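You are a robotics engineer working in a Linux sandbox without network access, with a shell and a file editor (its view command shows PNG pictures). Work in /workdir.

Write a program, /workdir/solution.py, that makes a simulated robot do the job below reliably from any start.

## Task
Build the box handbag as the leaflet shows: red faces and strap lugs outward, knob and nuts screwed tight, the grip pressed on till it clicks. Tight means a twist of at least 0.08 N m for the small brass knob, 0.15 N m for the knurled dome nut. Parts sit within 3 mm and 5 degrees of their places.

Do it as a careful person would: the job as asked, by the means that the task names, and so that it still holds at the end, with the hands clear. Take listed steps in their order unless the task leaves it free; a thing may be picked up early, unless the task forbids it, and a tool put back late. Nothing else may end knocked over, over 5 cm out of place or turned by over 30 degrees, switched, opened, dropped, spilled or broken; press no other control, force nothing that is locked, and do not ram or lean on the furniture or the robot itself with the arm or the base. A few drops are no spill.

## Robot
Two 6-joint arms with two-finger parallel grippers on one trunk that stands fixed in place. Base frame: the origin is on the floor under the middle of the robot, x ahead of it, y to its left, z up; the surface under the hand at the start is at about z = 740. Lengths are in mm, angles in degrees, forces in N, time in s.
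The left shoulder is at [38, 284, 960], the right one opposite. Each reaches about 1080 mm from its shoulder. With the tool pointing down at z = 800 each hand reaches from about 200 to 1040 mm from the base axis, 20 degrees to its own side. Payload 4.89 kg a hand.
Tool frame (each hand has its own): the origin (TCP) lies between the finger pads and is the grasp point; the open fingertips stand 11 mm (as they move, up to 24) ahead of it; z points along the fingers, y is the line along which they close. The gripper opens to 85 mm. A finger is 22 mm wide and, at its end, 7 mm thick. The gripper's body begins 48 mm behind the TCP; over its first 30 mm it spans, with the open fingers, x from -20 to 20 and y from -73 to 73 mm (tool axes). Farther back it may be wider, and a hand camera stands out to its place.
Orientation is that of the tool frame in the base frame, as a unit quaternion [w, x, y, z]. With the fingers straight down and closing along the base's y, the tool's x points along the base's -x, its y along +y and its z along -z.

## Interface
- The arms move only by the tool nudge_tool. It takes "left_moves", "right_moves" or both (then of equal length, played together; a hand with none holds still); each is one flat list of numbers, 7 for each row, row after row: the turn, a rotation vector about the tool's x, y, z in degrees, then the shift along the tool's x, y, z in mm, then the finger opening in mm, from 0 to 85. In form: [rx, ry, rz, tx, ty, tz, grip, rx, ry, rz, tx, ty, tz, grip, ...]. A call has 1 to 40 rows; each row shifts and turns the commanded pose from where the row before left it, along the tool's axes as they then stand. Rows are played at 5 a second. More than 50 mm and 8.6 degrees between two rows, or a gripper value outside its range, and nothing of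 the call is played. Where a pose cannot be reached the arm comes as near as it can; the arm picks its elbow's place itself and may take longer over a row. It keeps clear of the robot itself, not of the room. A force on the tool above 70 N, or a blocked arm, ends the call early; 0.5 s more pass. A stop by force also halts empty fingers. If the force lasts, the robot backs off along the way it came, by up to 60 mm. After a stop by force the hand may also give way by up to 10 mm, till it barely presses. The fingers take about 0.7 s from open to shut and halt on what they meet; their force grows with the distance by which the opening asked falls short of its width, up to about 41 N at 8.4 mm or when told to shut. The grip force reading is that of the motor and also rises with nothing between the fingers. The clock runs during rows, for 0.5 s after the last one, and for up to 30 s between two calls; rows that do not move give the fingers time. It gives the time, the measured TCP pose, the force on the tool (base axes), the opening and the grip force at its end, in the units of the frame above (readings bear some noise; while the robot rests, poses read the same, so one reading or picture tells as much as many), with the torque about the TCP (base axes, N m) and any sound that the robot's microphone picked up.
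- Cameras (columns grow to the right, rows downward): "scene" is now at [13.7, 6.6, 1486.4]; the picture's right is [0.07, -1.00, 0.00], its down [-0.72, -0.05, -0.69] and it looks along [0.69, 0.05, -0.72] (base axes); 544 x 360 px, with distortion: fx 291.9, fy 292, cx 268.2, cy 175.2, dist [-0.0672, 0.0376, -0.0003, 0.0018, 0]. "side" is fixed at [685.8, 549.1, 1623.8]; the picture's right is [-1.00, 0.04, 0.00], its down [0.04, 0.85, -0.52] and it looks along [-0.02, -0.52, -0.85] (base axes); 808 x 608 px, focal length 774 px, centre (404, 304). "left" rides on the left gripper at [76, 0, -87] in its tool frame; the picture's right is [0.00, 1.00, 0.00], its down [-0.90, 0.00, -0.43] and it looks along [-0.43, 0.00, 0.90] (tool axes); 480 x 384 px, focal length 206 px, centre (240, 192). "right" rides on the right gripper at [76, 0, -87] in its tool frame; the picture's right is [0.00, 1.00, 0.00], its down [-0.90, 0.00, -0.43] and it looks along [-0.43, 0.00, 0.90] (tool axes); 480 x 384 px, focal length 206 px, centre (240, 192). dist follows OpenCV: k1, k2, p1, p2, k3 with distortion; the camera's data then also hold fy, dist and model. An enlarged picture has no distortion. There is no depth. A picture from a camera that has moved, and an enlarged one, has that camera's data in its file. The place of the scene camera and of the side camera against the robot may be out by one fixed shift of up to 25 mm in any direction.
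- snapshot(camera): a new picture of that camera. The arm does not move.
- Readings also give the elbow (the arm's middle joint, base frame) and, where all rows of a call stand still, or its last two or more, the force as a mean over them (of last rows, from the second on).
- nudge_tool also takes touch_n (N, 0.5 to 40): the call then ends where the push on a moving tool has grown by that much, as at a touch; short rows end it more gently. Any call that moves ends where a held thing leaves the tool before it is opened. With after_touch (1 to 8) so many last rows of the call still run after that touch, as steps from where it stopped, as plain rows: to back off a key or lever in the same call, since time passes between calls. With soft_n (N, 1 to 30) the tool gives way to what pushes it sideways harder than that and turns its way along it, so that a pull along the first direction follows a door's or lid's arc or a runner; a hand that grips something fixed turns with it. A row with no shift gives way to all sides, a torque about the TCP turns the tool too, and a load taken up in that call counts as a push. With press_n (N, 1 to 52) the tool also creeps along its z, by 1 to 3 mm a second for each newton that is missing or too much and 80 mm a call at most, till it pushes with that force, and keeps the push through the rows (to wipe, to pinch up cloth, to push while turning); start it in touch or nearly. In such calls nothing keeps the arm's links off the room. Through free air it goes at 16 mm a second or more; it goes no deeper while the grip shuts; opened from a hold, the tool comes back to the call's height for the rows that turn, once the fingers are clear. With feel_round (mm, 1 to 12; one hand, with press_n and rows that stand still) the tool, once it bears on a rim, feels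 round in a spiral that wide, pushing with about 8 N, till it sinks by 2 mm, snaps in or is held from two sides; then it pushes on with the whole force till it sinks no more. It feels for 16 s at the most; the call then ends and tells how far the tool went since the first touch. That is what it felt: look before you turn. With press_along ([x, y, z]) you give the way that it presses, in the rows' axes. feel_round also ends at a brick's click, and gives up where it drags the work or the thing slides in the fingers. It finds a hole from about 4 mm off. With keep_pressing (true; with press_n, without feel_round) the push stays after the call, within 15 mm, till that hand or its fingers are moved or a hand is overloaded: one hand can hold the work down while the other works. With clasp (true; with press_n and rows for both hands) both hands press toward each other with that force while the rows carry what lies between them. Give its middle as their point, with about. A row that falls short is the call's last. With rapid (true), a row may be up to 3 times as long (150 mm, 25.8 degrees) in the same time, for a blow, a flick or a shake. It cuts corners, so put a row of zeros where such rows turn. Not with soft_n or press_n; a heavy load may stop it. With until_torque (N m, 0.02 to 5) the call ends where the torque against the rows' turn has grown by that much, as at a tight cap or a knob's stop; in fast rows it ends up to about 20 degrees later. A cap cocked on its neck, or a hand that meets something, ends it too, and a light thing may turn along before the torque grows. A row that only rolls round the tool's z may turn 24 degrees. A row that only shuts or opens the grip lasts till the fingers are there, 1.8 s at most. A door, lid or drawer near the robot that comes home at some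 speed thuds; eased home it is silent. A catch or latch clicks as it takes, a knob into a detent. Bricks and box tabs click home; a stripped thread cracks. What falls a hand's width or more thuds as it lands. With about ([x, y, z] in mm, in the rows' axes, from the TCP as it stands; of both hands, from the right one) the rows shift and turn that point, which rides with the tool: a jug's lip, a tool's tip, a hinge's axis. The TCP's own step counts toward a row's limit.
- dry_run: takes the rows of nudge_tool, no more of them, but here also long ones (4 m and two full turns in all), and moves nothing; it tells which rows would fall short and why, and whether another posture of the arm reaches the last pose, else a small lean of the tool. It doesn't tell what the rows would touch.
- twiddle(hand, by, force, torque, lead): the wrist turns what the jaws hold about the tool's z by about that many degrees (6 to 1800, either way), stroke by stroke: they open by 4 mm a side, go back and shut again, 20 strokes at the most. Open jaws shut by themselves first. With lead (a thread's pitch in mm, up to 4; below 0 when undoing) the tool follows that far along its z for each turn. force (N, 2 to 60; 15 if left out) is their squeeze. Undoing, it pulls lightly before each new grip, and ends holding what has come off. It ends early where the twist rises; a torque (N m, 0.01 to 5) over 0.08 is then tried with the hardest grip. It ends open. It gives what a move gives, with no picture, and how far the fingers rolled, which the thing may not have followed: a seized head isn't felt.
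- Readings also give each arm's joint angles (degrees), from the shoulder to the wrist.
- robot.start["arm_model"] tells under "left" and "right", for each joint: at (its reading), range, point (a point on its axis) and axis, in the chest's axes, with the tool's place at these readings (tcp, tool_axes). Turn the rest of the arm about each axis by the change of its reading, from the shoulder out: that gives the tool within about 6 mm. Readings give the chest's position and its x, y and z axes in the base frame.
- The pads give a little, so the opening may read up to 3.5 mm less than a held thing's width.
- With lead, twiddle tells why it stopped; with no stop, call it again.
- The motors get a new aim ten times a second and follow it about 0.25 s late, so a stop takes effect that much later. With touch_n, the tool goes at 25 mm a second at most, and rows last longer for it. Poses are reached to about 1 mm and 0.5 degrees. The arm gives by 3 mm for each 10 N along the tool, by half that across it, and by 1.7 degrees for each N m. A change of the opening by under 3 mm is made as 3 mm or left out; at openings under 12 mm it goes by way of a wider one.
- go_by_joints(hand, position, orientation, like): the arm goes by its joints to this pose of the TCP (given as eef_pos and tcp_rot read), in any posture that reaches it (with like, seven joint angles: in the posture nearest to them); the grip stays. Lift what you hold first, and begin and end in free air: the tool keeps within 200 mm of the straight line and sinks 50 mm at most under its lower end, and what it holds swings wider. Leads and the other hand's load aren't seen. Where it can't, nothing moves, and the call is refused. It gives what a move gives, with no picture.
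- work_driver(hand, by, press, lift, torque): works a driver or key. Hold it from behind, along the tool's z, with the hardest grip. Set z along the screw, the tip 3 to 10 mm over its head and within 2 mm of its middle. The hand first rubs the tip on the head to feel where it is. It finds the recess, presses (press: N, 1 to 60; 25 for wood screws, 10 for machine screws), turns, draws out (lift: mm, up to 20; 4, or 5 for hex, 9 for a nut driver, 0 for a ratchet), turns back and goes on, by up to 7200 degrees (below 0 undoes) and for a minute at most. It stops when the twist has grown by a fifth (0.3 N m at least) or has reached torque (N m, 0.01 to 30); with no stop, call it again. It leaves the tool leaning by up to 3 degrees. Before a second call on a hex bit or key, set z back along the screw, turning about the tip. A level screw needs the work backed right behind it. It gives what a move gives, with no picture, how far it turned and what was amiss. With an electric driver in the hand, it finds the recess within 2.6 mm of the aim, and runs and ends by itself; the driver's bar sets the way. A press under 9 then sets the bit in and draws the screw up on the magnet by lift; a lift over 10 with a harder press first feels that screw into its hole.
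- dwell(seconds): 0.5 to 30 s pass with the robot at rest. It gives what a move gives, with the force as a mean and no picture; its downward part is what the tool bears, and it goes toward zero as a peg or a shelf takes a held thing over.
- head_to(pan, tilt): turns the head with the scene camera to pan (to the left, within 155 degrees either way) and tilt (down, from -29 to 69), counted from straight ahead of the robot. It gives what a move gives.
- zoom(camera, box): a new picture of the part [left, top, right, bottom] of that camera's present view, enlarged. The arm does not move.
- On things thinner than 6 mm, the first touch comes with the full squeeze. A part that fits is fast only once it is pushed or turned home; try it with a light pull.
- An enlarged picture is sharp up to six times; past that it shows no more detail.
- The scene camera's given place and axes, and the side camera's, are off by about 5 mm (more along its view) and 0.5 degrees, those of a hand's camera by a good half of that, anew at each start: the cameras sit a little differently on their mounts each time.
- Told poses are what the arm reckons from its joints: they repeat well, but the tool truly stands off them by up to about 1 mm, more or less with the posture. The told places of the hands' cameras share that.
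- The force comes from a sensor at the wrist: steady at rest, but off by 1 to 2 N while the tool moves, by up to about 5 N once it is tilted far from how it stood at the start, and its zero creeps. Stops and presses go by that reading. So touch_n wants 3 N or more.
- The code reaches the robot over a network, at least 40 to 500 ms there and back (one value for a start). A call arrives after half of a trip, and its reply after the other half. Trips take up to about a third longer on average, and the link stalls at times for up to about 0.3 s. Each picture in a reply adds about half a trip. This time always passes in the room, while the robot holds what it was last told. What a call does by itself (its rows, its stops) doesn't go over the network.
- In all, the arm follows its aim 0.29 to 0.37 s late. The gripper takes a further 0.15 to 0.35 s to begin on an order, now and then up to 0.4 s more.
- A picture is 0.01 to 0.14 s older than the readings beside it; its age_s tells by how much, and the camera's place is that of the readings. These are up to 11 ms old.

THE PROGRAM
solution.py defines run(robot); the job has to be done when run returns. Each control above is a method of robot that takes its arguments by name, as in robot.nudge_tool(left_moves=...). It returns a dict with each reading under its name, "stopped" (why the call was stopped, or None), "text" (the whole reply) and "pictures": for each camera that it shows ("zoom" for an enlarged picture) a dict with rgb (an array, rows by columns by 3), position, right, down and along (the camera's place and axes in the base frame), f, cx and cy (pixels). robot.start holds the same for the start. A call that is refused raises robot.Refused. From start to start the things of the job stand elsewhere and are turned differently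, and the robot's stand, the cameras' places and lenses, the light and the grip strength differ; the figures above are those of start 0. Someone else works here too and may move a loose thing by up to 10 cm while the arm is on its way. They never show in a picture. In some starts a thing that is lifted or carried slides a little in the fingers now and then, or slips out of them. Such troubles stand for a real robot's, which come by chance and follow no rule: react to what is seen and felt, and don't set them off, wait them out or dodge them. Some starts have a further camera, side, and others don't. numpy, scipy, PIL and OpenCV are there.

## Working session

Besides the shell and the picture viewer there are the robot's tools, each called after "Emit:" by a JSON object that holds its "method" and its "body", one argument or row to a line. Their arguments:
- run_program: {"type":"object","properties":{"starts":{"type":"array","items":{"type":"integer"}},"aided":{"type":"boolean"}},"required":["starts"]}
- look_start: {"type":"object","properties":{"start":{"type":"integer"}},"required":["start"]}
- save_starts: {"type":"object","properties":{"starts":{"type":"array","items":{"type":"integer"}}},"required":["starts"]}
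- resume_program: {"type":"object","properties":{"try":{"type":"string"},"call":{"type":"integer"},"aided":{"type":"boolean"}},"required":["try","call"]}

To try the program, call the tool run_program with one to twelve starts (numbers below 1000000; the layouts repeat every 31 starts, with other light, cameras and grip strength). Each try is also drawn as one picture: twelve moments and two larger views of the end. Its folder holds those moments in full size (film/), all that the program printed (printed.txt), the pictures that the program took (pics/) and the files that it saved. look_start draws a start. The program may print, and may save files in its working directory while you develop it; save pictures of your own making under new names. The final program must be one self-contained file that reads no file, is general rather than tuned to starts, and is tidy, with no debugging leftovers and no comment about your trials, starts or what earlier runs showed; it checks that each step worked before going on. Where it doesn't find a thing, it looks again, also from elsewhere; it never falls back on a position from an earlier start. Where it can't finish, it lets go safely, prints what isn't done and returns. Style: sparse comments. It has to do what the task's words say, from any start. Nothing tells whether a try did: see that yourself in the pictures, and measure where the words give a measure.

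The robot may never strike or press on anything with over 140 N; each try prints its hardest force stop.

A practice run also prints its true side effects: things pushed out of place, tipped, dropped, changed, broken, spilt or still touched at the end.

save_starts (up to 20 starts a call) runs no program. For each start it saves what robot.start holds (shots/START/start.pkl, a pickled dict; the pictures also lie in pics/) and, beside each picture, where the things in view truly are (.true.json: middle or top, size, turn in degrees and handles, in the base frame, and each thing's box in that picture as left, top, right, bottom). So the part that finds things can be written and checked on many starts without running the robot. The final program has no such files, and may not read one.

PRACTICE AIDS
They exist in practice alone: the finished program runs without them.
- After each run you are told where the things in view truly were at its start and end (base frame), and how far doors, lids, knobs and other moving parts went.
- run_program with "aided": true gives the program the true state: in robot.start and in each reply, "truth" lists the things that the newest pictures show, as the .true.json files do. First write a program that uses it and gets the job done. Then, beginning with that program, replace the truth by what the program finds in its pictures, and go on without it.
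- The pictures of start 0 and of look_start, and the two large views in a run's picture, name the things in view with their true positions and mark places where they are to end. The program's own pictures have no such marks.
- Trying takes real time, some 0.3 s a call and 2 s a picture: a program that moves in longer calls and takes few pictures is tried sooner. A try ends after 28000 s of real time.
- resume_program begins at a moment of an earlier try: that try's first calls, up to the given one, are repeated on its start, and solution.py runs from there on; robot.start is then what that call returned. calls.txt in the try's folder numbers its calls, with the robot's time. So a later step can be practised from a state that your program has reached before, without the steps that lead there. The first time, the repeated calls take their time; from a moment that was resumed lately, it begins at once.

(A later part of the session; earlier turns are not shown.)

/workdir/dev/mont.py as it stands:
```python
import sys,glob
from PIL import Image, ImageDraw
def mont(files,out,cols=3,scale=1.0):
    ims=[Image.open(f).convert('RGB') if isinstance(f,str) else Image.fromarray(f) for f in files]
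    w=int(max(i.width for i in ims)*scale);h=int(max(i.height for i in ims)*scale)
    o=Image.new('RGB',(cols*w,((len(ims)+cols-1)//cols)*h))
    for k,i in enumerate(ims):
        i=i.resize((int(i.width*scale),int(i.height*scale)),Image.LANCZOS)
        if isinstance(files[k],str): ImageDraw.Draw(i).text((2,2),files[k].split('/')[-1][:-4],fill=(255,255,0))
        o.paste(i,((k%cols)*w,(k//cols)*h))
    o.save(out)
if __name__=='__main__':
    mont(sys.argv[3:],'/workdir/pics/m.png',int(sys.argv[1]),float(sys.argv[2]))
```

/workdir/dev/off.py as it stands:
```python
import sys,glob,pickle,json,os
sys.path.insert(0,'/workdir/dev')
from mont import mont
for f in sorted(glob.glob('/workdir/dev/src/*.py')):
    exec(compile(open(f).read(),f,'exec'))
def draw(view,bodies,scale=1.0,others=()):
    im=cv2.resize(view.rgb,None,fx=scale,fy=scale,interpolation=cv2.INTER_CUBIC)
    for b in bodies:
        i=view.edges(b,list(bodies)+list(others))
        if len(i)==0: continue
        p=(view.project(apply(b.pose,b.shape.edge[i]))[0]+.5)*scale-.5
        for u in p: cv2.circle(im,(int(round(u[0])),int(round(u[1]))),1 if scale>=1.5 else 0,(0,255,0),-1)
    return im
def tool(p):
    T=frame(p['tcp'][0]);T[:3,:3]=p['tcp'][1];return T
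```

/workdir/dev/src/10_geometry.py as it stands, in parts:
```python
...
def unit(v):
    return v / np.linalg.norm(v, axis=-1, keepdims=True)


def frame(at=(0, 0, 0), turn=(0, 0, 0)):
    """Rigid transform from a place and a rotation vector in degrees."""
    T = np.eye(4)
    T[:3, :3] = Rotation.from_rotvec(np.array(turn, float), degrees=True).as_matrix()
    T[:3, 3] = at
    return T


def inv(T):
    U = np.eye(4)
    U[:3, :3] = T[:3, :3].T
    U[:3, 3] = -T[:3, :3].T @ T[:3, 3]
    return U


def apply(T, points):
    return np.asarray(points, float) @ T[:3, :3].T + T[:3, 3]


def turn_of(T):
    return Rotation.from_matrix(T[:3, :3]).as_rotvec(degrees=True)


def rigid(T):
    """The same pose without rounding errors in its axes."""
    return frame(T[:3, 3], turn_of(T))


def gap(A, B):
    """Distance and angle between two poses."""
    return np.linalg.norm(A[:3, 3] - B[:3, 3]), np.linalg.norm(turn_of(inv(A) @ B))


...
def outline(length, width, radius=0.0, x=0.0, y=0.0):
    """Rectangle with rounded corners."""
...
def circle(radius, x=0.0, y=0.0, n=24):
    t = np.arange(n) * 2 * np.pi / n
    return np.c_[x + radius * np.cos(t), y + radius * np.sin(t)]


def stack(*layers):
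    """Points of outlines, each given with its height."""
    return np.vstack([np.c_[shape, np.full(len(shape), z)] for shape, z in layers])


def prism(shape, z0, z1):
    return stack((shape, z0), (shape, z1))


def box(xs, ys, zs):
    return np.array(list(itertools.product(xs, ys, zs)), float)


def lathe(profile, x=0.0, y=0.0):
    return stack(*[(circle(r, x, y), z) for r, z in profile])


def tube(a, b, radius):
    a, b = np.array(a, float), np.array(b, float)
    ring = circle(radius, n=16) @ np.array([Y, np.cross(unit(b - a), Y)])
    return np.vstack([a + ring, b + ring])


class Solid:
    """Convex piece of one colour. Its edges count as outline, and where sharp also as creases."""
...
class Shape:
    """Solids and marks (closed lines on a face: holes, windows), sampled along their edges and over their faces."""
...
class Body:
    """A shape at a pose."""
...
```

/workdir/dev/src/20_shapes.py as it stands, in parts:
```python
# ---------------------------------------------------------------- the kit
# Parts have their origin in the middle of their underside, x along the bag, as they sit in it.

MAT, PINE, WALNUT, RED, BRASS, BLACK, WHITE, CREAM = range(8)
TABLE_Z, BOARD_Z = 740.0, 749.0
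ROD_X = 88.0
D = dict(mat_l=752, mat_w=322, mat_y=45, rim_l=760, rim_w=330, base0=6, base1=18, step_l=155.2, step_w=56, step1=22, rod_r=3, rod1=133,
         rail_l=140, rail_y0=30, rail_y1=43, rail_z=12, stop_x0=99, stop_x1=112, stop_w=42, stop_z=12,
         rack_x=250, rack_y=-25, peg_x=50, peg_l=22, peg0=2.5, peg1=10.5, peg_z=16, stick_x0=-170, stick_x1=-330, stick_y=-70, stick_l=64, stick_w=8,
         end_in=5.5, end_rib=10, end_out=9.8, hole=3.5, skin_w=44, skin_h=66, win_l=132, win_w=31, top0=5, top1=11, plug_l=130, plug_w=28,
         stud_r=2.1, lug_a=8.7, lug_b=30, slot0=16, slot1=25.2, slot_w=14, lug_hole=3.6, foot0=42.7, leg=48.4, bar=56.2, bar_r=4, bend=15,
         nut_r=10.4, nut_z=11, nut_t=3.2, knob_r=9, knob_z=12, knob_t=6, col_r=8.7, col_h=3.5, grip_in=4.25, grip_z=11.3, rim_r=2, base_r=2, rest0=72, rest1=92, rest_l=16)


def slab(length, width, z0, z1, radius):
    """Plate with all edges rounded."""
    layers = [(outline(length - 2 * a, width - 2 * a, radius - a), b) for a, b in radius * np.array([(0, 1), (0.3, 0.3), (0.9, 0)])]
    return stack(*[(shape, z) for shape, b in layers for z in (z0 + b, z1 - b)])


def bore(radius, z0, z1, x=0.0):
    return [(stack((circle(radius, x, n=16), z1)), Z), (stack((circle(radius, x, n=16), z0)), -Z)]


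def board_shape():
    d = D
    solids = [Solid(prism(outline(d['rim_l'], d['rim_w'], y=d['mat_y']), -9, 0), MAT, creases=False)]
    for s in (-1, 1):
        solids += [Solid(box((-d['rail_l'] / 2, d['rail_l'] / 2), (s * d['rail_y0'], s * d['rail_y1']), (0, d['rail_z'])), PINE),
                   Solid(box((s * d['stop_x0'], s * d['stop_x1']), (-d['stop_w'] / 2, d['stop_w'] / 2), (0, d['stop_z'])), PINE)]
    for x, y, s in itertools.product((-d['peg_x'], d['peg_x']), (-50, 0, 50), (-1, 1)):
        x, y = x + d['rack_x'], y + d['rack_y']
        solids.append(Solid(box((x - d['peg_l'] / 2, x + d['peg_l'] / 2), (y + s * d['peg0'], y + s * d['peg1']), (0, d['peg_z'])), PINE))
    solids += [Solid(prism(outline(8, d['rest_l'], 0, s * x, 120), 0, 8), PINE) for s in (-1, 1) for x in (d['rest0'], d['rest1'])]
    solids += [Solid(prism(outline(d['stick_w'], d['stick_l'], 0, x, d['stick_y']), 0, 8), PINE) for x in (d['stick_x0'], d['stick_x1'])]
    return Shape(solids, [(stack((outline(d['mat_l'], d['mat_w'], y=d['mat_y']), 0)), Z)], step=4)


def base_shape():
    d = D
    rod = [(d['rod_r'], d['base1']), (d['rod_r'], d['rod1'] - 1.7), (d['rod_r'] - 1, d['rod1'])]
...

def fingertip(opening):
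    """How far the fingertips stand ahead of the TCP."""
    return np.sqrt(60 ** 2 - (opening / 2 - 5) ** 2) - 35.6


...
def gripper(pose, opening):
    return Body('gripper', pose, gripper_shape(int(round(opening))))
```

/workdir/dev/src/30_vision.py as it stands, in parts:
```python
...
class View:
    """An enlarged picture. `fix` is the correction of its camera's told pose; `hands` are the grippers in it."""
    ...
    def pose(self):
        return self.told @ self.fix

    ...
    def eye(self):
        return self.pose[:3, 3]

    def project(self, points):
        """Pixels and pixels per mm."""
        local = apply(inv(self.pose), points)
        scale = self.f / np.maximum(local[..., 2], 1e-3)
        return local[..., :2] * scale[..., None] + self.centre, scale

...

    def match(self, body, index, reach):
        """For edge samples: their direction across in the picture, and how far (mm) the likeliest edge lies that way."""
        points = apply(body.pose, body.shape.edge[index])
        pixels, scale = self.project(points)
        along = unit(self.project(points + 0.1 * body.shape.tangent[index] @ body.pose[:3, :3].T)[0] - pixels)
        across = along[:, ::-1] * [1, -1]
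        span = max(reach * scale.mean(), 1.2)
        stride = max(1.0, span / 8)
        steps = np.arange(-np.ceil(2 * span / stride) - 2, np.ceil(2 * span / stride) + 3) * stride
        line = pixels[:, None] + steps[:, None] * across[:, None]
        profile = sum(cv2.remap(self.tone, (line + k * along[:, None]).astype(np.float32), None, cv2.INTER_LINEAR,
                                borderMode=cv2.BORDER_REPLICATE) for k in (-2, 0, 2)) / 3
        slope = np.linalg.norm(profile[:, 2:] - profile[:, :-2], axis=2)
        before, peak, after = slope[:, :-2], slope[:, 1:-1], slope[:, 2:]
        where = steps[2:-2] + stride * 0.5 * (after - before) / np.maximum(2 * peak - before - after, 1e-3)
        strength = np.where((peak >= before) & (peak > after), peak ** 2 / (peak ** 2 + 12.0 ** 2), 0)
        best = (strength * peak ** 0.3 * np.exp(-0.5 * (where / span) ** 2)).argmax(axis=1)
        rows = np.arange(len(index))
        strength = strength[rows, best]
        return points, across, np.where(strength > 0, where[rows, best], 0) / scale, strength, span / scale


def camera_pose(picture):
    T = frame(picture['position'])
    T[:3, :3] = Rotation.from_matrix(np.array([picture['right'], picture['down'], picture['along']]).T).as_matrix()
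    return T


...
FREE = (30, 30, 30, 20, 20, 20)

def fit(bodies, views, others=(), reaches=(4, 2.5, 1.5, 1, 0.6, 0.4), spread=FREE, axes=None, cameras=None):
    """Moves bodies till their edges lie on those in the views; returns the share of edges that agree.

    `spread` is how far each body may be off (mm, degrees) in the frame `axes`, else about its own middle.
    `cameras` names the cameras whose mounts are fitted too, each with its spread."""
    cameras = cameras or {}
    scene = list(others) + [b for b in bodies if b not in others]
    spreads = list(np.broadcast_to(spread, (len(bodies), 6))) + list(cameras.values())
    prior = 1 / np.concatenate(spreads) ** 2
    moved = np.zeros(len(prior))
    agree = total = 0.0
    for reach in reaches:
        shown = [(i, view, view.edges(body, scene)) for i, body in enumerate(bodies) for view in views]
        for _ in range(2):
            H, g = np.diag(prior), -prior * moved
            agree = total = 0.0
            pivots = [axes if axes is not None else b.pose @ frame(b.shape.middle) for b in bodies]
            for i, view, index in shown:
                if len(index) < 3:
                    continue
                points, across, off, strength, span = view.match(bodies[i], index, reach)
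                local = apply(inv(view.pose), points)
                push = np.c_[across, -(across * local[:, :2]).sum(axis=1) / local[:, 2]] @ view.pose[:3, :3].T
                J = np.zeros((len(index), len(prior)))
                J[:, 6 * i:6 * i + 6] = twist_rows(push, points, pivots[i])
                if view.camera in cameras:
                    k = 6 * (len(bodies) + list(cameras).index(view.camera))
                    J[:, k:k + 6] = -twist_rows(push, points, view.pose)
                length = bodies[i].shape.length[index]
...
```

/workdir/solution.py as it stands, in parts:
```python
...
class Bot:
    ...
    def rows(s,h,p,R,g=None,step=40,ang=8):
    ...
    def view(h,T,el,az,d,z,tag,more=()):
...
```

View /workdir/pics/m.png

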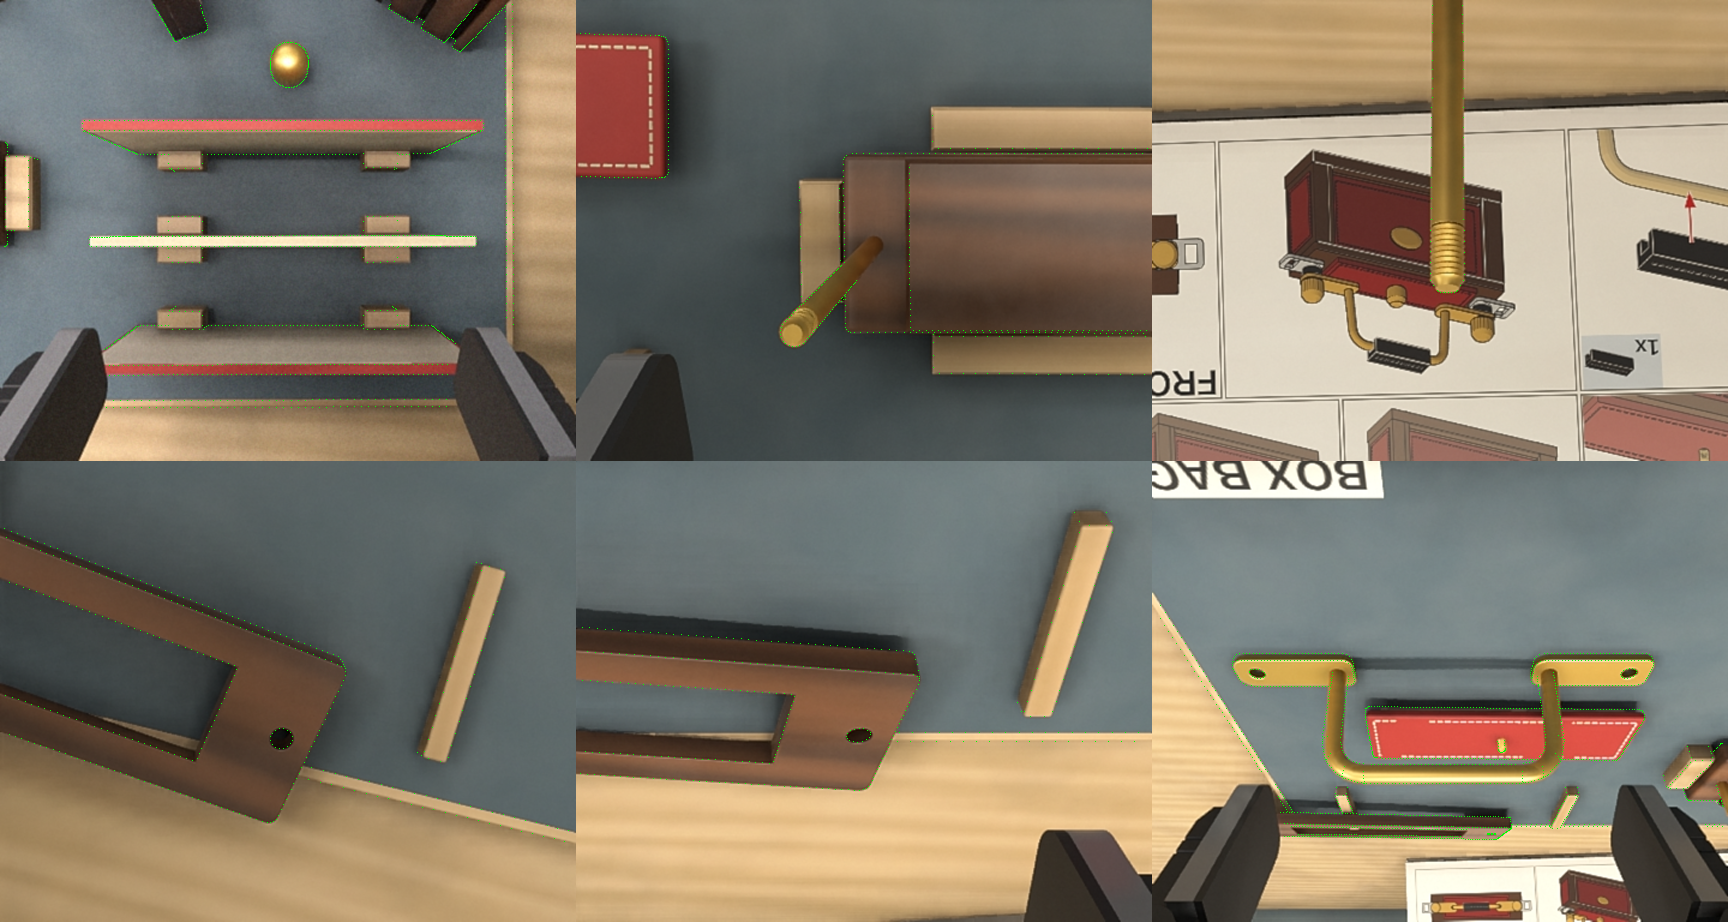

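```bash
cd /workdir/dev; python3 - <<'E'
p='src/20_shapes.py';s=open(p).read()
grip=s[s.index('def fingertip'):]
s='''# ---------------------------------------------------------------- the kit
# Parts have their origin on their underside and x along the bag, as they sit in it.

MAT, PINE, WALNUT, RED, BRASS, BLACK, WHITE, CREAM = range(8)
TABLE_Z, BOARD_THICKNESS = 740.0, 9.0
ROD_X, ROD_TOP = 88.0, 133.0


def bore(radius, z0, z1, x=0.0):
    return [(stack((circle(radius, x, n=16), z1)), Z), (stack((circle(radius, x, n=16), z0)), -Z)]


def block(length, width, height, x, y):
    side, top = outline(length, width, 0, x, y), outline(length - 1, width - 1, 0, x, y)
    return Solid(stack((side, 0), (side, height - 1), (top, height - 0.2)), PINE, creases=False)


def board_shape():
    """The board with its jig, racks and rests; the origin lies under the middle of the bag."""
    solids = [Solid(prism(outline(760, 330, y=45), -BOARD_THICKNESS, 0), MAT, creases=False)]
    for s in (-1, 1):
        solids += [block(140, 13, 12, 0, 37 * s), block(13, 40, 12, 106 * s, 0), block(8, 64, 8, -250 + 80 * s, -70),
                   block(8, 20, 8, 70 * s, 120), block(8, 20, 8, 90 * s, 120)]
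        solids += [block(19, 9.5, 17, 250 + 52 * s, y + d) for y in (-75, -25, 25) for d in (-7.3, 7.3)]
    return Shape(solids, [(stack((outline(752, 322, y=45), 0)), Z)], step=4)


def base_shape():
    rod = [(2.95, 16), (2.95, ROD_TOP - 1.7), (2, ROD_TOP)]
    step = stack((outline(155.2, 56), 16), (outline(155.2, 56), 20), (outline(152.4, 53.2), 21.4))
    return Shape([Solid(slab(196, 58, 4, 16.4, 2), WALNUT, creases=False), Solid(step, WALNUT, creases=False)]
                 + [Solid(lathe(rod, x), BRASS, creases=False) for x in (-ROD_X, ROD_X)], step=2)


def end_shape():
    solids = [Solid(prism(outline(15.3, 58, 2, 2.15), 0, 82), WALNUT), Solid(box((9.8, 10.2), (-22, 22), (8, 74)), RED)]
    for width, y in ((5.5, -26.25), (16, -10.5), (16, 10.5), (5.5, 26.25)):
        rib, tip = outline(4.5, width, 0, -7.75, y), outline(2.9, width - 1.6, 0, -7.75, y)
        solids.append(Solid(stack((rib, 0), (rib, 80), (tip, 82)), WALNUT))
    return Shape(solids, bore(3.5, 0, 82))


def divider_shape():
    return Shape([Solid(box((-82, 82), (-2, 2), (0, 68)), CREAM)], step=2)


def panel_shape():
    """Its red face looks along y."""
    return Shape([Solid(box((-82, 82), (-2, 2), (0, 76)), RED),
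                  Solid(box((-81.5, 81.5), (-2.05, -2), (0.5, 75.5)), CREAM, seen=False)], step=2)


def rim_shape():
    window = outline(132.5, 34)
    marks = [(stack((window, 8)), Z), (stack((window, 0)), -Z)] + bore(3.5, 0, 8, -ROD_X) + bore(3.5, 0, 8, ROD_X)
    return Shape([Solid(prism(outline(196, 58, 3), 0, 8), WALNUT)], marks, [prism(window, -1, 9)], step=2)


def top_shape():
    return Shape([Solid(slab(144, 46, 5, 11, 1.5), RED, creases=False),
                  Solid(prism(outline(131, 32.5), 0, 5), CREAM, seen=False),
                  Solid(lathe([(2, 11), (2, 17.3), (1.3, 18)]), BRASS, creases=False)])


def lug_shape():
    slot = outline(9.2, 14, 0, 20.5)
    return Shape([Solid(prism(outline(38.7, 22, 4, 10.65), 0, 4), WHITE)],
                 [(stack((slot, 4)), Z), (stack((slot, 0)), -Z)] + bore(3.5, 0, 4),
                 [prism(slot, -1, 5), prism(circle(3.5), -1, 5)], step=1)


def handle_shape():
    path = [(48.3, 4)] + [(32.3 + 16 * np.cos(t), 40.3 + 16 * np.sin(t)) for t in np.linspace(0, np.pi / 2, 4)]
    solids, marks = [Solid(tube((-32.3, 0, 56.3), (32.3, 0, 56.3), 3.9), BRASS, creases=False)], []
    for s in (-1, 1):
        solids += [Solid(tube((s * a[0], 0, a[1]), (s * b[0], 0, b[1]), 3.9), BRASS, creases=False)
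                   for a, b in zip(path, path[1:])]
        solids.append(Solid(prism(outline(55.4, 20, 5, s * 70.3), 0, 4), BRASS))
        marks += bore(3.7, 0, 4, s * ROD_X)
    return Shape(solids, marks)


def grip_shape():
    back = stack((outline(56, 18, 2), 11.3), (outline(56, 18, 2), 14), (outline(55, 17, 1.5), 15.4), (outline(52, 14, 0.5), 16))
    lips = [stack((outline(56, 2.5, y=y), 0), (outline(56, 4.75, y=y), 0.8), (outline(56, 4.75, y=y), 11.3))
            for y in (-6.6, 6.6)]
    return Shape([Solid(p, BLACK, creases=False) for p in [back] + lips], step=1)


def nut_shape():
    dome = [(2 + 8.4 * np.cos(t), 11 + 8 * np.sin(t)) for t in np.linspace(0, np.pi / 2, 6)]
    return Shape([Solid(lathe([(10.4, 0)] + dome), BRASS, creases=False)], bore(3.5, 0, 19)[1:], step=1)


def knob_shape():
    return Shape([Solid(lathe([(8.9, 0), (8.9, 12), (6.1, 16)]), BRASS)], bore(2.5, 0, 16)[1:], step=1)


def collar_shape():
    return Shape([Solid(lathe([(7.8, 0), (8.6, 0.8), (8.6, 9.2), (7.8, 10)]), BLACK, creases=False)], bore(3.5, 1, 9), step=1)


def table_shape():
    return Shape([Solid(box((-1500, 1500), (-1500, 1500), (-100, 0)), PINE, seen=False)])


def leaflet_shape():
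    """The leaflet's card, leaning back along x from its lower edge."""
    return Shape([Solid(apply(frame(turn=(0, 20, 0)), box((0, 4), (-200, 200), (0, 300))), WHITE)], step=8)


SHAPES = {'board': board_shape, 'base': base_shape, 'end': end_shape, 'divider': divider_shape, 'panel': panel_shape,
          'rim': rim_shape, 'top': top_shape, 'lug': lug_shape, 'handle': handle_shape, 'grip': grip_shape,
          'nut': nut_shape, 'knob': knob_shape, 'collar': collar_shape, 'table': table_shape, 'leaflet': leaflet_shape}


@lru_cache(None)
def shape_of(kind):
    return SHAPES[kind]()


'''+grip
open(p,'w').write(s)
p='src/10_geometry.py';s=open(p).read()
s=s.replace('def box(','''def slab(length, width, z0, z1, radius):
    """Plate with all edges rounded."""
    insets = radius * np.array([(0, 1), (0.3, 0.3), (0.9, 0)])
    return stack(*[(outline(length - 2 * a, width - 2 * a, radius - a), z) for a, b in insets for z in (z0 + b, z1 - b)])


def box(''')
open(p,'w').write(s)

p='src/30_vision.py';s=open(p).read()
s=s.replace('''    def match(self, body, index, reach):
        """For edge samples: their direction across in the picture, and how far (mm) the likeliest edge lies that way."""
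        points = apply(body.pose, body.shape.edge[index])
        pixels, scale = self.project(points)
        along = unit(self.project(points + 0.1 * body.shape.tangent[index] @ body.pose[:3, :3].T)[0] - pixels)
        across = along[:, ::-1] * [1, -1]
''','''    def trace(self, body, index):
        points = apply(body.pose, body.shape.edge[index])
        pixels, scale = self.project(points)
        along = unit(self.project(points + 0.1 * body.shape.tangent[index] @ body.pose[:3, :3].T)[0] - pixels)
        return points, pixels, scale, along, along[:, ::-1] * [1, -1]

    def slide(self, body, index, reach):
        """Like match, but all the edge samples shift together to where the most edges lie."""
        points, pixels, scale, _, across = self.trace(body, index)
        stride = max(1.0, reach * scale.mean() / 12)
        smooth = cv2.GaussianBlur(self.tone, (0, 0), 0.5 * stride)
        slopes = [cv2.Sobel(smooth, cv2.CV_32F, *d, scale=stride / 4) for d in ((1, 0), (0, 1))]
        steps = np.arange(-12, 13) * reach * scale.mean() / 12
        shifts = np.array(list(itertools.product(steps, steps)))
        some = slice(None, None, 1 + len(index) // 300)
        places = (pixels[some, None] + shifts).astype(np.float32)
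        slope = sum(cv2.remap(s, places, None, cv2.INTER_LINEAR) * across[some, k, None, None] for k, s in enumerate(slopes))
        slope = (slope ** 2).sum(axis=2)
        score = body.shape.length[index][some] @ (slope / (slope + 20.0 ** 2))
        best = shifts[(score * (1 - 0.1 * (shifts ** 2).sum(axis=1) / steps[0] ** 2)).argmax()]
        return points, across, across @ best / scale, np.ones(len(index)), np.full(len(index), 2.0)

    def match(self, body, index, reach):
        """For edge samples: their direction across in the picture, and how far (mm) the likeliest edge lies that way."""
        points, pixels, scale, along, across = self.trace(body, index)
''')
s=s.replace("def fit(bodies, views, others=(), reaches=(4, 2.5, 1.5, 1, 0.6, 0.4), spread=FREE, axes=None, cameras=None):",
"def fit(bodies, views, others=(), search=0, reaches=(3, 2, 1.2, 0.7, 0.4), spread=FREE, axes=None, cameras=None):")
s=s.replace("    `spread` is how far","    It first searches `search` mm round, then matches edges within `reaches`.\n    `spread` is how far")
s=s.replace("    for reach in reaches:\n","    stages = [(View.slide, search), (View.slide, search / 2)] * bool(search) + [(View.match, r) for r in reaches]\n    for measure, reach in stages:\n")
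s=s.replace("for _ in range(2):","for _ in range(2 if measure is View.match else 1):")
s=s.replace("view.match(bodies[i], index, reach)","measure(view, bodies[i], index, reach)").replace("if len(index) < 3:","if len(index) < 8:")
open(p,'w').write(s)
E
cat > src/50_arm.py <<'E'
# ---------------------------------------------------------------- the arms

DOWN = frame(turn=(0, 180, 0))


class Trouble(Exception):
    """A step did not go as it should."""


def pointing(at, yaw=0.0, lean=(0, 0, 0)):
    """Tool pose with the fingers down, turned about the vertical and then leaned about its own axes."""
    return frame(at, (0, 0, yaw)) @ DOWN @ frame(turn=lean)


def raised(T, height):
    return frame((0, 0, height)) @ T


def aim(picture, points, margin):
    """Zoom box of a camera round the points, as far as they are in its view."""
    local = apply(inv(picture['pose']), points)
    local = local[local[:, 2] > 20]
    size = np.array(picture['size'], float)
    if not len(local):
        return [0, 0, int(size[0]), int(size[1])]
    pixels, pad = local[:, :2] / local[:, 2:] * picture['f'] + picture['centre'], margin * picture['f'] / local[:, 2:]
    low, high = np.clip((pixels - pad).min(axis=0), 0, size), np.clip((pixels + pad).max(axis=0), 0, size)
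    half = size / 2 * np.clip(((high - low) / size).max(), 1 / 6, 1)
    middle = np.clip((low + high) / 2, half, size - half)
    return [int(round(v)) for v in (*(middle - half), *(middle + half))]


def lens(picture):
    return {'pose': camera_pose(picture), 'f': picture['f'], 'centre': (picture['cx'], picture['cy']),
            'size': picture['rgb'].shape[1::-1]}


class Arm:
    def __init__(self, robot, name):
        self.robot, self.name = robot, name
        self.side = 1 if name == 'left' else -1
        start, model = robot.start, robot.start['arm_model'][name]
        chest = frame(start['chest position'])
        chest[:3, :3] = np.array(start['chest axes']).T
        self.moving = [i for i, (low, high) in enumerate(model['range']) if high > low]
        self.zero, self.range = np.array(model['at'])[self.moving], np.array(model['range'])[self.moving]
        self.pivots = apply(chest, model['point'])[self.moving]
        self.axes = unit(np.array(model['axis'])[self.moving] @ chest[:3, :3].T)
        tool = frame(model['tcp'])
        tool[:3, :3] = np.array(model['tool_axes']).T
        self.tool_at_zero = rigid(chest @ tool)
        self.read(start)
        self.pose[:3, :3] = self.tool_at_zero[:3, :3]
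        self.lens = lens(start['pictures'][name])
        self.mount, self.fix = inv(self.pose) @ self.lens['pose'], np.eye(4)
        self.asked = 85.0

    def read(self, reply):
        w, x, y, z = reply[self.name + '_tcp_rot']
        self.pose = frame(reply[self.name + '_eef_pos'], Rotation.from_quat([x, y, z, w]).as_rotvec(degrees=True))
        self.joints = np.array(reply[self.name + '_joint angles'])[self.moving]
        self.opening = reply[self.name + '_width']
        self.force = np.array(reply[self.name + '_wrist_force'])
        self.torque = np.array(reply[self.name + '_wrist_torque'])
        self.stopped, self.said = reply['stopped'], reply['text']

    def forward(self, joints):
        """Tool pose, and a point on and the direction of each joint's axis."""
        turns = Rotation.from_rotvec(self.axes * (joints - self.zero)[:, None], degrees=True).as_matrix()
        T, pivots, axes = np.eye(4), [], []
        for pivot, axis, turn in zip(self.pivots, self.axes, turns):
            pivots.append(T[:3, :3] @ pivot + T[:3, 3])
            axes.append(T[:3, :3] @ axis)
            step = np.eye(4)
            step[:3, :3], step[:3, 3] = turn, pivot - turn @ pivot
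            T = T @ step
        return T @ self.tool_at_zero, np.array(pivots), np.array(axes)

    def solve(self, goal, seed=None):
        """Joint angles for a pose in the arm's usual posture, or None where it is not well within reach."""
        joints = np.array(self.zero if seed is None else seed, float)
        for _ in range(40):
            T, pivots, axes = self.forward(joints)
            roll = turn_of(inv(T) @ goal)[2]
            if abs(roll) > 20:
                joints[5] += roll * np.sign(axes[5] @ T[:3, 2])
                continue
            error = np.r_[goal[:3, 3] - T[:3, 3], 300 * np.radians(turn_of(goal @ inv(T)))]
            if np.abs(error).max() < 0.3:
                joints[5] = (joints[5] + 180) % 360 - 180
                room = np.minimum(joints - self.range[:, 0], self.range[:, 1] - joints)
                return joints if (room > (3, 3, 10, 3, 3, 3)).all() and 20 < joints[4] < 160 else None
            J = np.r_[np.cross(axes, T[:3, 3] - pivots).T, 300 * axes.T]
            step = np.degrees(np.linalg.solve(J.T @ J + 30 * np.eye(6), J.T @ error))
            joints += step / max(1, np.abs(step).max() / 20)
            joints[2] = max(joints[2], 4)
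        return None

    def between(self, start, goal, step, turn):
        """Poses along the straight way, rolling the way round that the last joint allows."""
        roll = 0.0
        if gap(start, goal)[1] > 8:
            ends = [self.solve(T, self.joints) for T in (start, goal)]
            if ends[0] is not None and ends[1] is not None:
                roll = (ends[1][5] - ends[0][5]) * np.sign(self.axes[5] @ self.tool_at_zero[:3, 2])
        swing, shift = turn_of(inv(start) @ goal @ frame(turn=(0, 0, -roll))), goal[:3, 3] - start[:3, 3]
        count = int(np.ceil(max(np.linalg.norm(shift) / step, np.linalg.norm(swing + roll * Z) / turn, 1)))
        return [frame(t * shift) @ start @ frame(turn=t * swing) @ frame(turn=t * roll * Z)
                for t in np.arange(1, count + 1) / count]

    def play(self, rows, **options):
        """Plays rows of (turn, shift) in the tool's axes; True unless something stopped them."""
        for k in range(0, len(rows), 40):
            flat = [float(v) for row in rows[k:k + 40] for v in (*row, self.asked)]
            self.read(self.robot.nudge_tool(**{self.name + '_moves': flat}, **options))
            if self.stopped:
                return False
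        return True

    def move(self, *goals, step=40.0, turn=7.5, rest=2, **options):
        poses = [self.pose]
        for goal in goals:
            poses += self.between(poses[-1], goal, step, turn)
        steps = [inv(a) @ b for a, b in zip(poses, poses[1:])]
        return self.play([(*turn_of(s), *s[:3, 3]) for s in steps] + [(0,) * 6] * rest, **options)

    def go(self, *goals, step=40.0):
        """Moves through free air and makes sure that it arrived."""
        for _ in range(3):
            if not self.move(*goals, step=step):
                raise Trouble(f'the {self.name} hand was stopped on its way')
            distance, turn = gap(self.pose, goals[-1])
            if distance < 2 and turn < 0.8:
                return
            goals = goals[-1:]
        raise Trouble(f'the {self.name} hand did not get where it should')

    def fingers(self, opening):
        self.asked = float(np.clip(opening, 0, 85))
        self.play([(0,) * 6] * 3)

    def hand(self):
        return gripper(self.pose, self.opening)

    def zoom(self, window):
        picture = self.robot.zoom(camera=self.name, box=window)['pictures']['zoom']
        self.pose = rigid(camera_pose(picture) @ inv(self.mount))
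        return View(picture, self.name, self.fix, [self.hand()])

    def look(self, points, margin=10.0):
        return self.zoom(aim({**self.lens, 'pose': self.pose @ self.mount @ self.fix}, points, margin))

    def sweep(self):
        """All that the camera sees beside the gripper, in four enlarged pictures."""
        width, height = self.lens['size']
        return [self.zoom([x, y, x + width // 2, y + height // 2]) for y in (0, height // 3) for x in (0, width // 2)]


E
cat > build.py <<'E'
import sys,glob
src=''.join(open(f).read() for f in sorted(glob.glob('/workdir/dev/src/*.py')))
extra=''.join(open('/workdir/dev/'+f).read() for f in sys.argv[1:])
open('/workdir/solution.py','w').write(src.rstrip()+'\n'+('\n\n'+extra if extra else ''))
E
cat > e2.py <<'E'
import pickle
def pack(v): return dict(rgb=v.rgb,told=v.told,f=v.f,centre=v.centre,camera=v.camera,hands=[(h.pose,2*np.abs(h.shape.solids[4].points[:,1]).min()) for h in v.hands])
def run(robot):
    out=dict(truth=robot.start['truth'],start=[],scene=[],left=[],right=[],cal_left=[],cal_right=[])
    T=out['truth']
    lugs=[t['centre'] for t in T if t['name']=='divider' or t['name']=='cream divider'][0]
    bag=np.array([lugs[0]-25,lugs[1]-250,749.])
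    out['bag']=bag
    A={n:Arm(robot,n) for n in('left','right')}
    for n,a in A.items():
        out['start'].append(pack(a.zoom([0,0,480,384])))
    for n,a in A.items(): a.go(pointing((420,a.side*450,1100)))
    L=lens(robot.start['pictures']['scene'])
    def scene(box): return pack(View(robot.zoom(camera='scene',box=box)['pictures']['zoom'],'scene'))
    out['scene'].append(scene([0,0,*L['size']]))
    for y in(-290,0,290): out['scene'].append(scene(aim(L,bag+box((-270,180),(y-160,y+160),(0,)),10)))
    for n,a in A.items():
        for P in (pointing(bag+(-130,a.side*190,310)),pointing(bag+(-10,a.side*260,300),-a.side*75)):
            if a.solve(P) is None: print('unreachable',n,P[:3,3]);continue
            a.go(P);out[n]+=[pack(v) for v in a.sweep()]
        tgt=bag+(0,a.side*88,0)
        for yaw,lean in ((-a.side*90,(0,0,0)),(0,(0,-25,0)),(0,(0,12,0)),(a.side*90,(0,0,0)),(a.side*150,(0,0,0)),(a.side*60,(a.side*25,0,0))):
            P=pointing(tgt+(0,0,60),yaw,lean)@frame((-35,0,-135))
            if a.solve(P) is None: print('unreachable',n,yaw,lean);continue
            a.go(P)
            out['cal_'+n]+=[pack(a.look(tgt+box((-40,40),(-40,40),(0,133)),5)),pack(a.look(bag+box((-60,60),(-130,130),(0,)),5))]
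        a.go(pointing((420,a.side*450,1100)))
    pickle.dump(out,open('data.pkl','wb'))
E
python3 build.py e2.py; cat >> off.py <<'E'
def unpack(d,fix=np.eye(4)):
    P=d['told'];v=View(dict(rgb=d['rgb'],position=P[:3,3],right=P[:3,0],down=P[:3,1],along=P[:3,2],f=d['f'],cx=d['centre'][0]+.5,cy=d['centre'][1]+.5),d['camera'],d.get('fix',fix),[gripper(*h) for h in d['hands']])
    return v
E
```

```text
(no output)
```

Emit:
{"method": "run_program", "body": {
  "starts": [0,4,13],
  "aided": true
}}

```text
start 0: the program ran to its end; ended at 71 s after 66 calls; force stops 0; side effects: none; picture: runs/008_start0/film.png
truly, at the start (base frame, mm): walnut bag end middle [653.0, 189.0, 790.0], turned 109.0 degrees; walnut bag end middle [666.0, 330.0, 790.0], turned 149.0 degrees; badge leather panel middle [745.0, 250.0, 787.0], turned -90.0 degrees; cream divider middle [795.0, 250.0, 783.0], turned -90.0 degrees; pocket leather panel middle [847.0, 250.0, 787.0], turned 90.0 degrees; walnut bag rim middle [866.0, -308.0, 757.0], turned -96.0 degrees; leather bag top middle [725.0, -228.0, 758.0], turned 89.0 degrees; strap lug middle [650.0, 81.0, 759.0], turned 90.0 degrees; black collar middle [904.0, 82.0, 745.0], turned -178.0 degrees; strap lug middle [650.0, -81.0, 759.0], turned -90.0 degrees; black collar middle [548.0, -168.0, 745.0], turned -53.0 degrees; brass bag handle middle [675.0, -260.0, 779.0], turned -90.0 degrees; small brass knob middle [598.0, -83.0, 757.0], turned 180.0 degrees; black leather grip middle [653.0, 5.0, 757.0], turned -133.0 degrees; knurled dome nut middle [699.0, 253.0, 758.0], turned -90.0 degrees; knurled dome nut middle [594.0, 142.0, 758.0], turned 178.0 degrees
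truly, at the end (base frame, mm): walnut bag end middle [653.0, 189.0, 790.0], turned 109.0 degrees; walnut bag end middle [666.0, 330.0, 790.0], turned 149.0 degrees; badge leather panel middle [745.0, 250.0, 787.0], turned -90.0 degrees; cream divider middle [795.0, 250.0, 783.0], turned -90.0 degrees; pocket leather panel middle [847.0, 250.0, 787.0], turned 90.0 degrees; walnut bag rim middle [866.0, -308.0, 757.0], turned -96.0 degrees; leather bag top middle [725.0, -228.0, 758.0], turned 89.0 degrees; strap lug middle [650.0, 81.0, 759.0], turned 90.0 degrees; black collar middle [904.0, 82.0, 745.0], turned -178.0 degrees; strap lug middle [650.0, -81.0, 759.0], turned -90.0 degrees; black collar middle [548.0, -168.0, 745.0], turned -53.0 degrees; brass bag handle middle [675.0, -260.0, 779.0], turned -90.0 degrees; small brass knob middle [598.0, -83.0, 757.0], turned 180.0 degrees; black leather grip middle [653.0, 5.0, 757.0], turned -133.0 degrees; knurled dome nut middle [699.0, 253.0, 758.0], turned -90.0 degrees; knurled dome nut middle [594.0, 142.0, 758.0], turned 178.0 degrees

start 4: the program ran to its end; ended at 96 s after 66 calls; force stops 0; side effects: none; picture: runs/008_start4/film.png
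truly, at the start (base frame, mm): walnut bag end middle [597.0, 250.0, 790.0], turned 48.0 degrees; walnut bag end middle [837.0, -52.0, 766.0], turned 120.0 degrees; badge leather panel middle [645.0, 200.0, 787.0], turned -90.0 degrees; cream divider middle [695.0, 200.0, 783.0], turned -90.0 degrees; pocket leather panel middle [747.0, 200.0, 787.0], turned 90.0 degrees; walnut bag rim middle [740.0, -300.0, 761.0], turned -90.0 degrees; leather bag top middle [656.0, -322.0, 758.0], turned 81.0 degrees; strap lug middle [550.0, 31.0, 759.0], turned 90.0 degrees; black collar middle [635.0, 78.0, 754.0], turned 171.0 degrees; strap lug middle [550.0, -131.0, 759.0], turned -90.0 degrees; black collar middle [477.0, -42.0, 754.0], turned 176.0 degrees; brass bag handle middle [462.0, -171.0, 779.0], turned 82.0 degrees; small brass knob middle [588.0, -118.0, 757.0], turned 110.0 degrees; black leather grip middle [543.0, -37.0, 757.0], turned -52.0 degrees; knurled dome nut middle [491.0, 135.0, 758.0], turned -94.0 degrees; knurled dome nut middle [539.0, -379.0, 758.0], turned -159.0 degrees
truly, at the end (base frame, mm): walnut bag end middle [597.0, 250.0, 790.0], turned 48.0 degrees; walnut bag end middle [837.0, -52.0, 766.0], turned 120.0 degrees; badge leather panel middle [645.0, 200.0, 787.0], turned -90.0 degrees; cream divider middle [695.0, 200.0, 783.0], turned -90.0 degrees; pocket leather panel middle [747.0, 200.0, 787.0], turned 90.0 degrees; walnut bag rim middle [740.0, -300.0, 761.0], turned -90.0 degrees; leather bag top middle [656.0, -322.0, 758.0], turned 81.0 degrees; strap lug middle [550.0, 31.0, 759.0], turned 90.0 degrees; black collar middle [635.0, 78.0, 754.0], turned 171.0 degrees; strap lug middle [550.0, -131.0, 759.0], turned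 -90.0 degrees; black collar middle [477.0, -42.0, 754.0], turned 176.0 degrees; brass bag handle middle [462.0, -171.0, 779.0], turned 82.0 degrees; small brass knob middle [588.0, -118.0, 757.0], turned 110.0 degrees; black leather grip middle [543.0, -37.0, 757.0], turned -52.0 degrees; knurled dome nut middle [491.0, 135.0, 758.0], turned -94.0 degrees; knurled dome nut middle [539.0, -379.0, 758.0], turned -159.0 degrees

start 13: the program ran to its end; ended at 74 s after 63 calls; force stops 0; side effects: none; picture: runs/008_start13/film.png
truly, at the start (base frame, mm): walnut bag end middle [683.0, 287.0, 790.0], turned -92.0 degrees; walnut bag end middle [887.0, 73.0, 790.0], turned -110.0 degrees; badge leather panel middle [745.0, 300.0, 787.0], turned -90.0 degrees; cream divider middle [795.0, 300.0, 783.0], turned -90.0 degrees; pocket leather panel middle [847.0, 300.0, 787.0], turned 90.0 degrees; walnut bag rim middle [840.0, -200.0, 761.0], turned -90.0 degrees; leather bag top middle [750.0, -200.0, 758.0], turned -90.0 degrees; strap lug middle [650.0, 131.0, 759.0], turned 90.0 degrees; black collar middle [642.0, -113.0, 754.0], turned -45.0 degrees; strap lug middle [650.0, -31.0, 759.0], turned -90.0 degrees; black collar middle [554.0, 176.0, 750.0], turned 102.0 degrees; brass bag handle middle [628.0, -249.0, 779.0], turned 103.0 degrees; small brass knob middle [703.0, -37.0, 757.0], turned -154.0 degrees; black leather grip middle [602.0, 120.0, 757.0], turned -67.0 degrees; knurled dome nut middle [920.0, 203.0, 750.0], turned -89.0 degrees; knurled dome nut middle [582.0, -59.0, 758.0], turned -7.0 degrees
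truly, at the end (base frame, mm): walnut bag end middle [683.0, 287.0, 790.0], turned -92.0 degrees; walnut bag end middle [887.0, 73.0, 790.0], turned -110.0 degrees; badge leather panel middle [745.0, 300.0, 787.0], turned -90.0 degrees; cream divider middle [795.0, 300.0, 783.0], turned -90.0 degrees; pocket leather panel middle [847.0, 300.0, 787.0], turned 90.0 degrees; walnut bag rim middle [840.0, -200.0, 761.0], turned -90.0 degrees; leather bag top middle [750.0, -200.0, 758.0], turned -90.0 degrees; strap lug middle [650.0, 131.0, 759.0], turned 90.0 degrees; black collar middle [642.0, -113.0, 754.0], turned -45.0 degrees; strap lug middle [650.0, -31.0, 759.0], turned -90.0 degrees; black collar middle [554.0, 176.0, 750.0], turned 102.0 degrees; brass bag handle middle [628.0, -249.0, 779.0], turned 103.0 degrees; small brass knob middle [703.0, -37.0, 757.0], turned -154.0 degrees; black leather grip middle [602.0, 120.0, 757.0], turned -67.0 degrees; knurled dome nut middle [920.0, 203.0, 750.0], turned -89.0 degrees; knurled dome nut middle [582.0, -59.0, 758.0], turned -7.0 degrees
unreachable right 0 (0, 12, 0)
```

```bash
ls /workdir/runs
```

```text
001_start0
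003_start0
004_start0
005_start0
006_start0
007_start0
008_start0
008_start13
008_start4
```

```bash
cd /workdir/dev; cat > t_cal.py <<'E'
exec(open('/workdir/dev/off.py').read())
import time
np.set_printoptions(suppress=True,precision=2,linewidth=150)
for f in sorted(glob.glob('/workdir/runs/00[89]_*/data.pkl')):
    d=pickle.load(open(f,'rb'))
    for h in('left','right'):
        res=[]
        for k in range(2):
            V=[unpack(x) for x in d['cal_'+h]]
            off=np.random.default_rng(k).normal(size=3)*(4,4,1.5)
            S=[Body(n,frame(d['bag']+off,(0,0,90+off[0]/4))) for n in('board','base')]
            t=time.time()
            s=fit(S,V,search=12,reaches=(2.5,1.5,1,.6,.4,.3),spread=(20,20,5,.3,.3,5),cameras={h:(4,4,4,.4,.4,.4)})
            print(f.split('/')[-2],h,round(s,2),V[0].fix[:3,3],turn_of(V[0].fix),'board',S[0].pose[:3,3]-d['bag'],'base',S[1].pose[:3,3]-d['bag'],turn_of(frame(turn=(0,0,-90))@S[1].pose),round(time.time()-t,1))
E
python3 t_cal.py; python3 - <<'E'
exec(open('/workdir/dev/off.py').read())
d=pickle.load(open('/workdir/runs/008_start4/data.pkl','rb'))
mont([x['rgb'] for x in d['scene']+d['left']+d['cal_right'][:4]],'/workdir/pics/m.png',4,.85)
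E
```

```text
008_start0 left 0.75 [ 1.82 -3.87  2.38] [-0.19  0.18  0.11] board [0.24 0.5  0.26] base [-1.21  0.87  1.14] [ 0.84 -0.19  0.11] 1.8
008_start0 left 0.76 [ 1.83 -3.9   2.33] [-0.2   0.18  0.1 ] board [0.24 0.5  0.26] base [-1.19  0.68  0.98] [ 0.83 -0.08  0.12] 1.2
008_start0 right 0.79 [-1.18 -2.44 -3.39] [ 0.19  0.17 -0.13] board [-0.09 -0.2   0.43] base [-0.21  0.18 -0.25] [ 0.09 -0.02  0.15] 1.4
008_start0 right 0.78 [-1.05 -2.56 -2.84] [ 0.22  0.15 -0.15] board [-0.09 -0.16  0.14] base [ 1.17  0.45 -2.09] [-0.7  -0.15  0.39] 1.3
008_start13 left 0.74 [-0.91  2.04 -3.79] [ 0.04 -0.06  0.09] board [-1.02 -0.66  0.03] base [-2.43 -0.39  0.77] [ 0.88 -0.27 -0.04] 1.7
008_start13 left 0.74 [-1.09  1.49 -3.36] [-0.03 -0.02  0.03] board [-0.91 -0.69 -0.15] base [ 0.43 -1.52 -2.75] [-0.63  0.29 -0.35] 1.9
008_start13 right 0.78 [-0.89  1.39 -3.15] [-0.06  0.3  -0.29] board [-0.45 -0.7  -0.06] base [-0.09 -0.31 -1.18] [-0.09 -0.03  0.32] 1.2
008_start13 right 0.77 [-0.64  1.28 -3.08] [-0.08  0.25 -0.27] board [-0.36 -0.68 -0.08] base [ 0.18 -0.21 -1.44] [-0.14 -0.05  0.36] 1.8
008_start4 left 0.75 [ 2.09 -0.32 -0.12] [-0.28  0.16 -0.31] board [-0.03 -0.55 -0.34] base [ 1.31 -1.5  -2.78] [-0.54  0.44 -0.06] 1.6
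008_start4 left 0.75 [ 2.09 -0.32 -0.12] [-0.28  0.16 -0.31] board [-0.03 -0.55 -0.34] base [ 1.31 -1.5  -2.78] [-0.54  0.44 -0.06] 1.6
008_start4 right 0.77 [-1.92 -0.71  0.89] [0.22 0.26 0.09] board [-0.   -0.09 -0.26] base [ 1.29  0.71 -2.44] [-0.52 -0.35  0.15] 1.7
008_start4 right 0.77 [-1.94 -0.71  0.89] [0.22 0.27 0.09] board [-0.   -0.09 -0.26] base [ 1.29  0.71 -2.44] [-0.53 -0.35  0.16] 1.7
```

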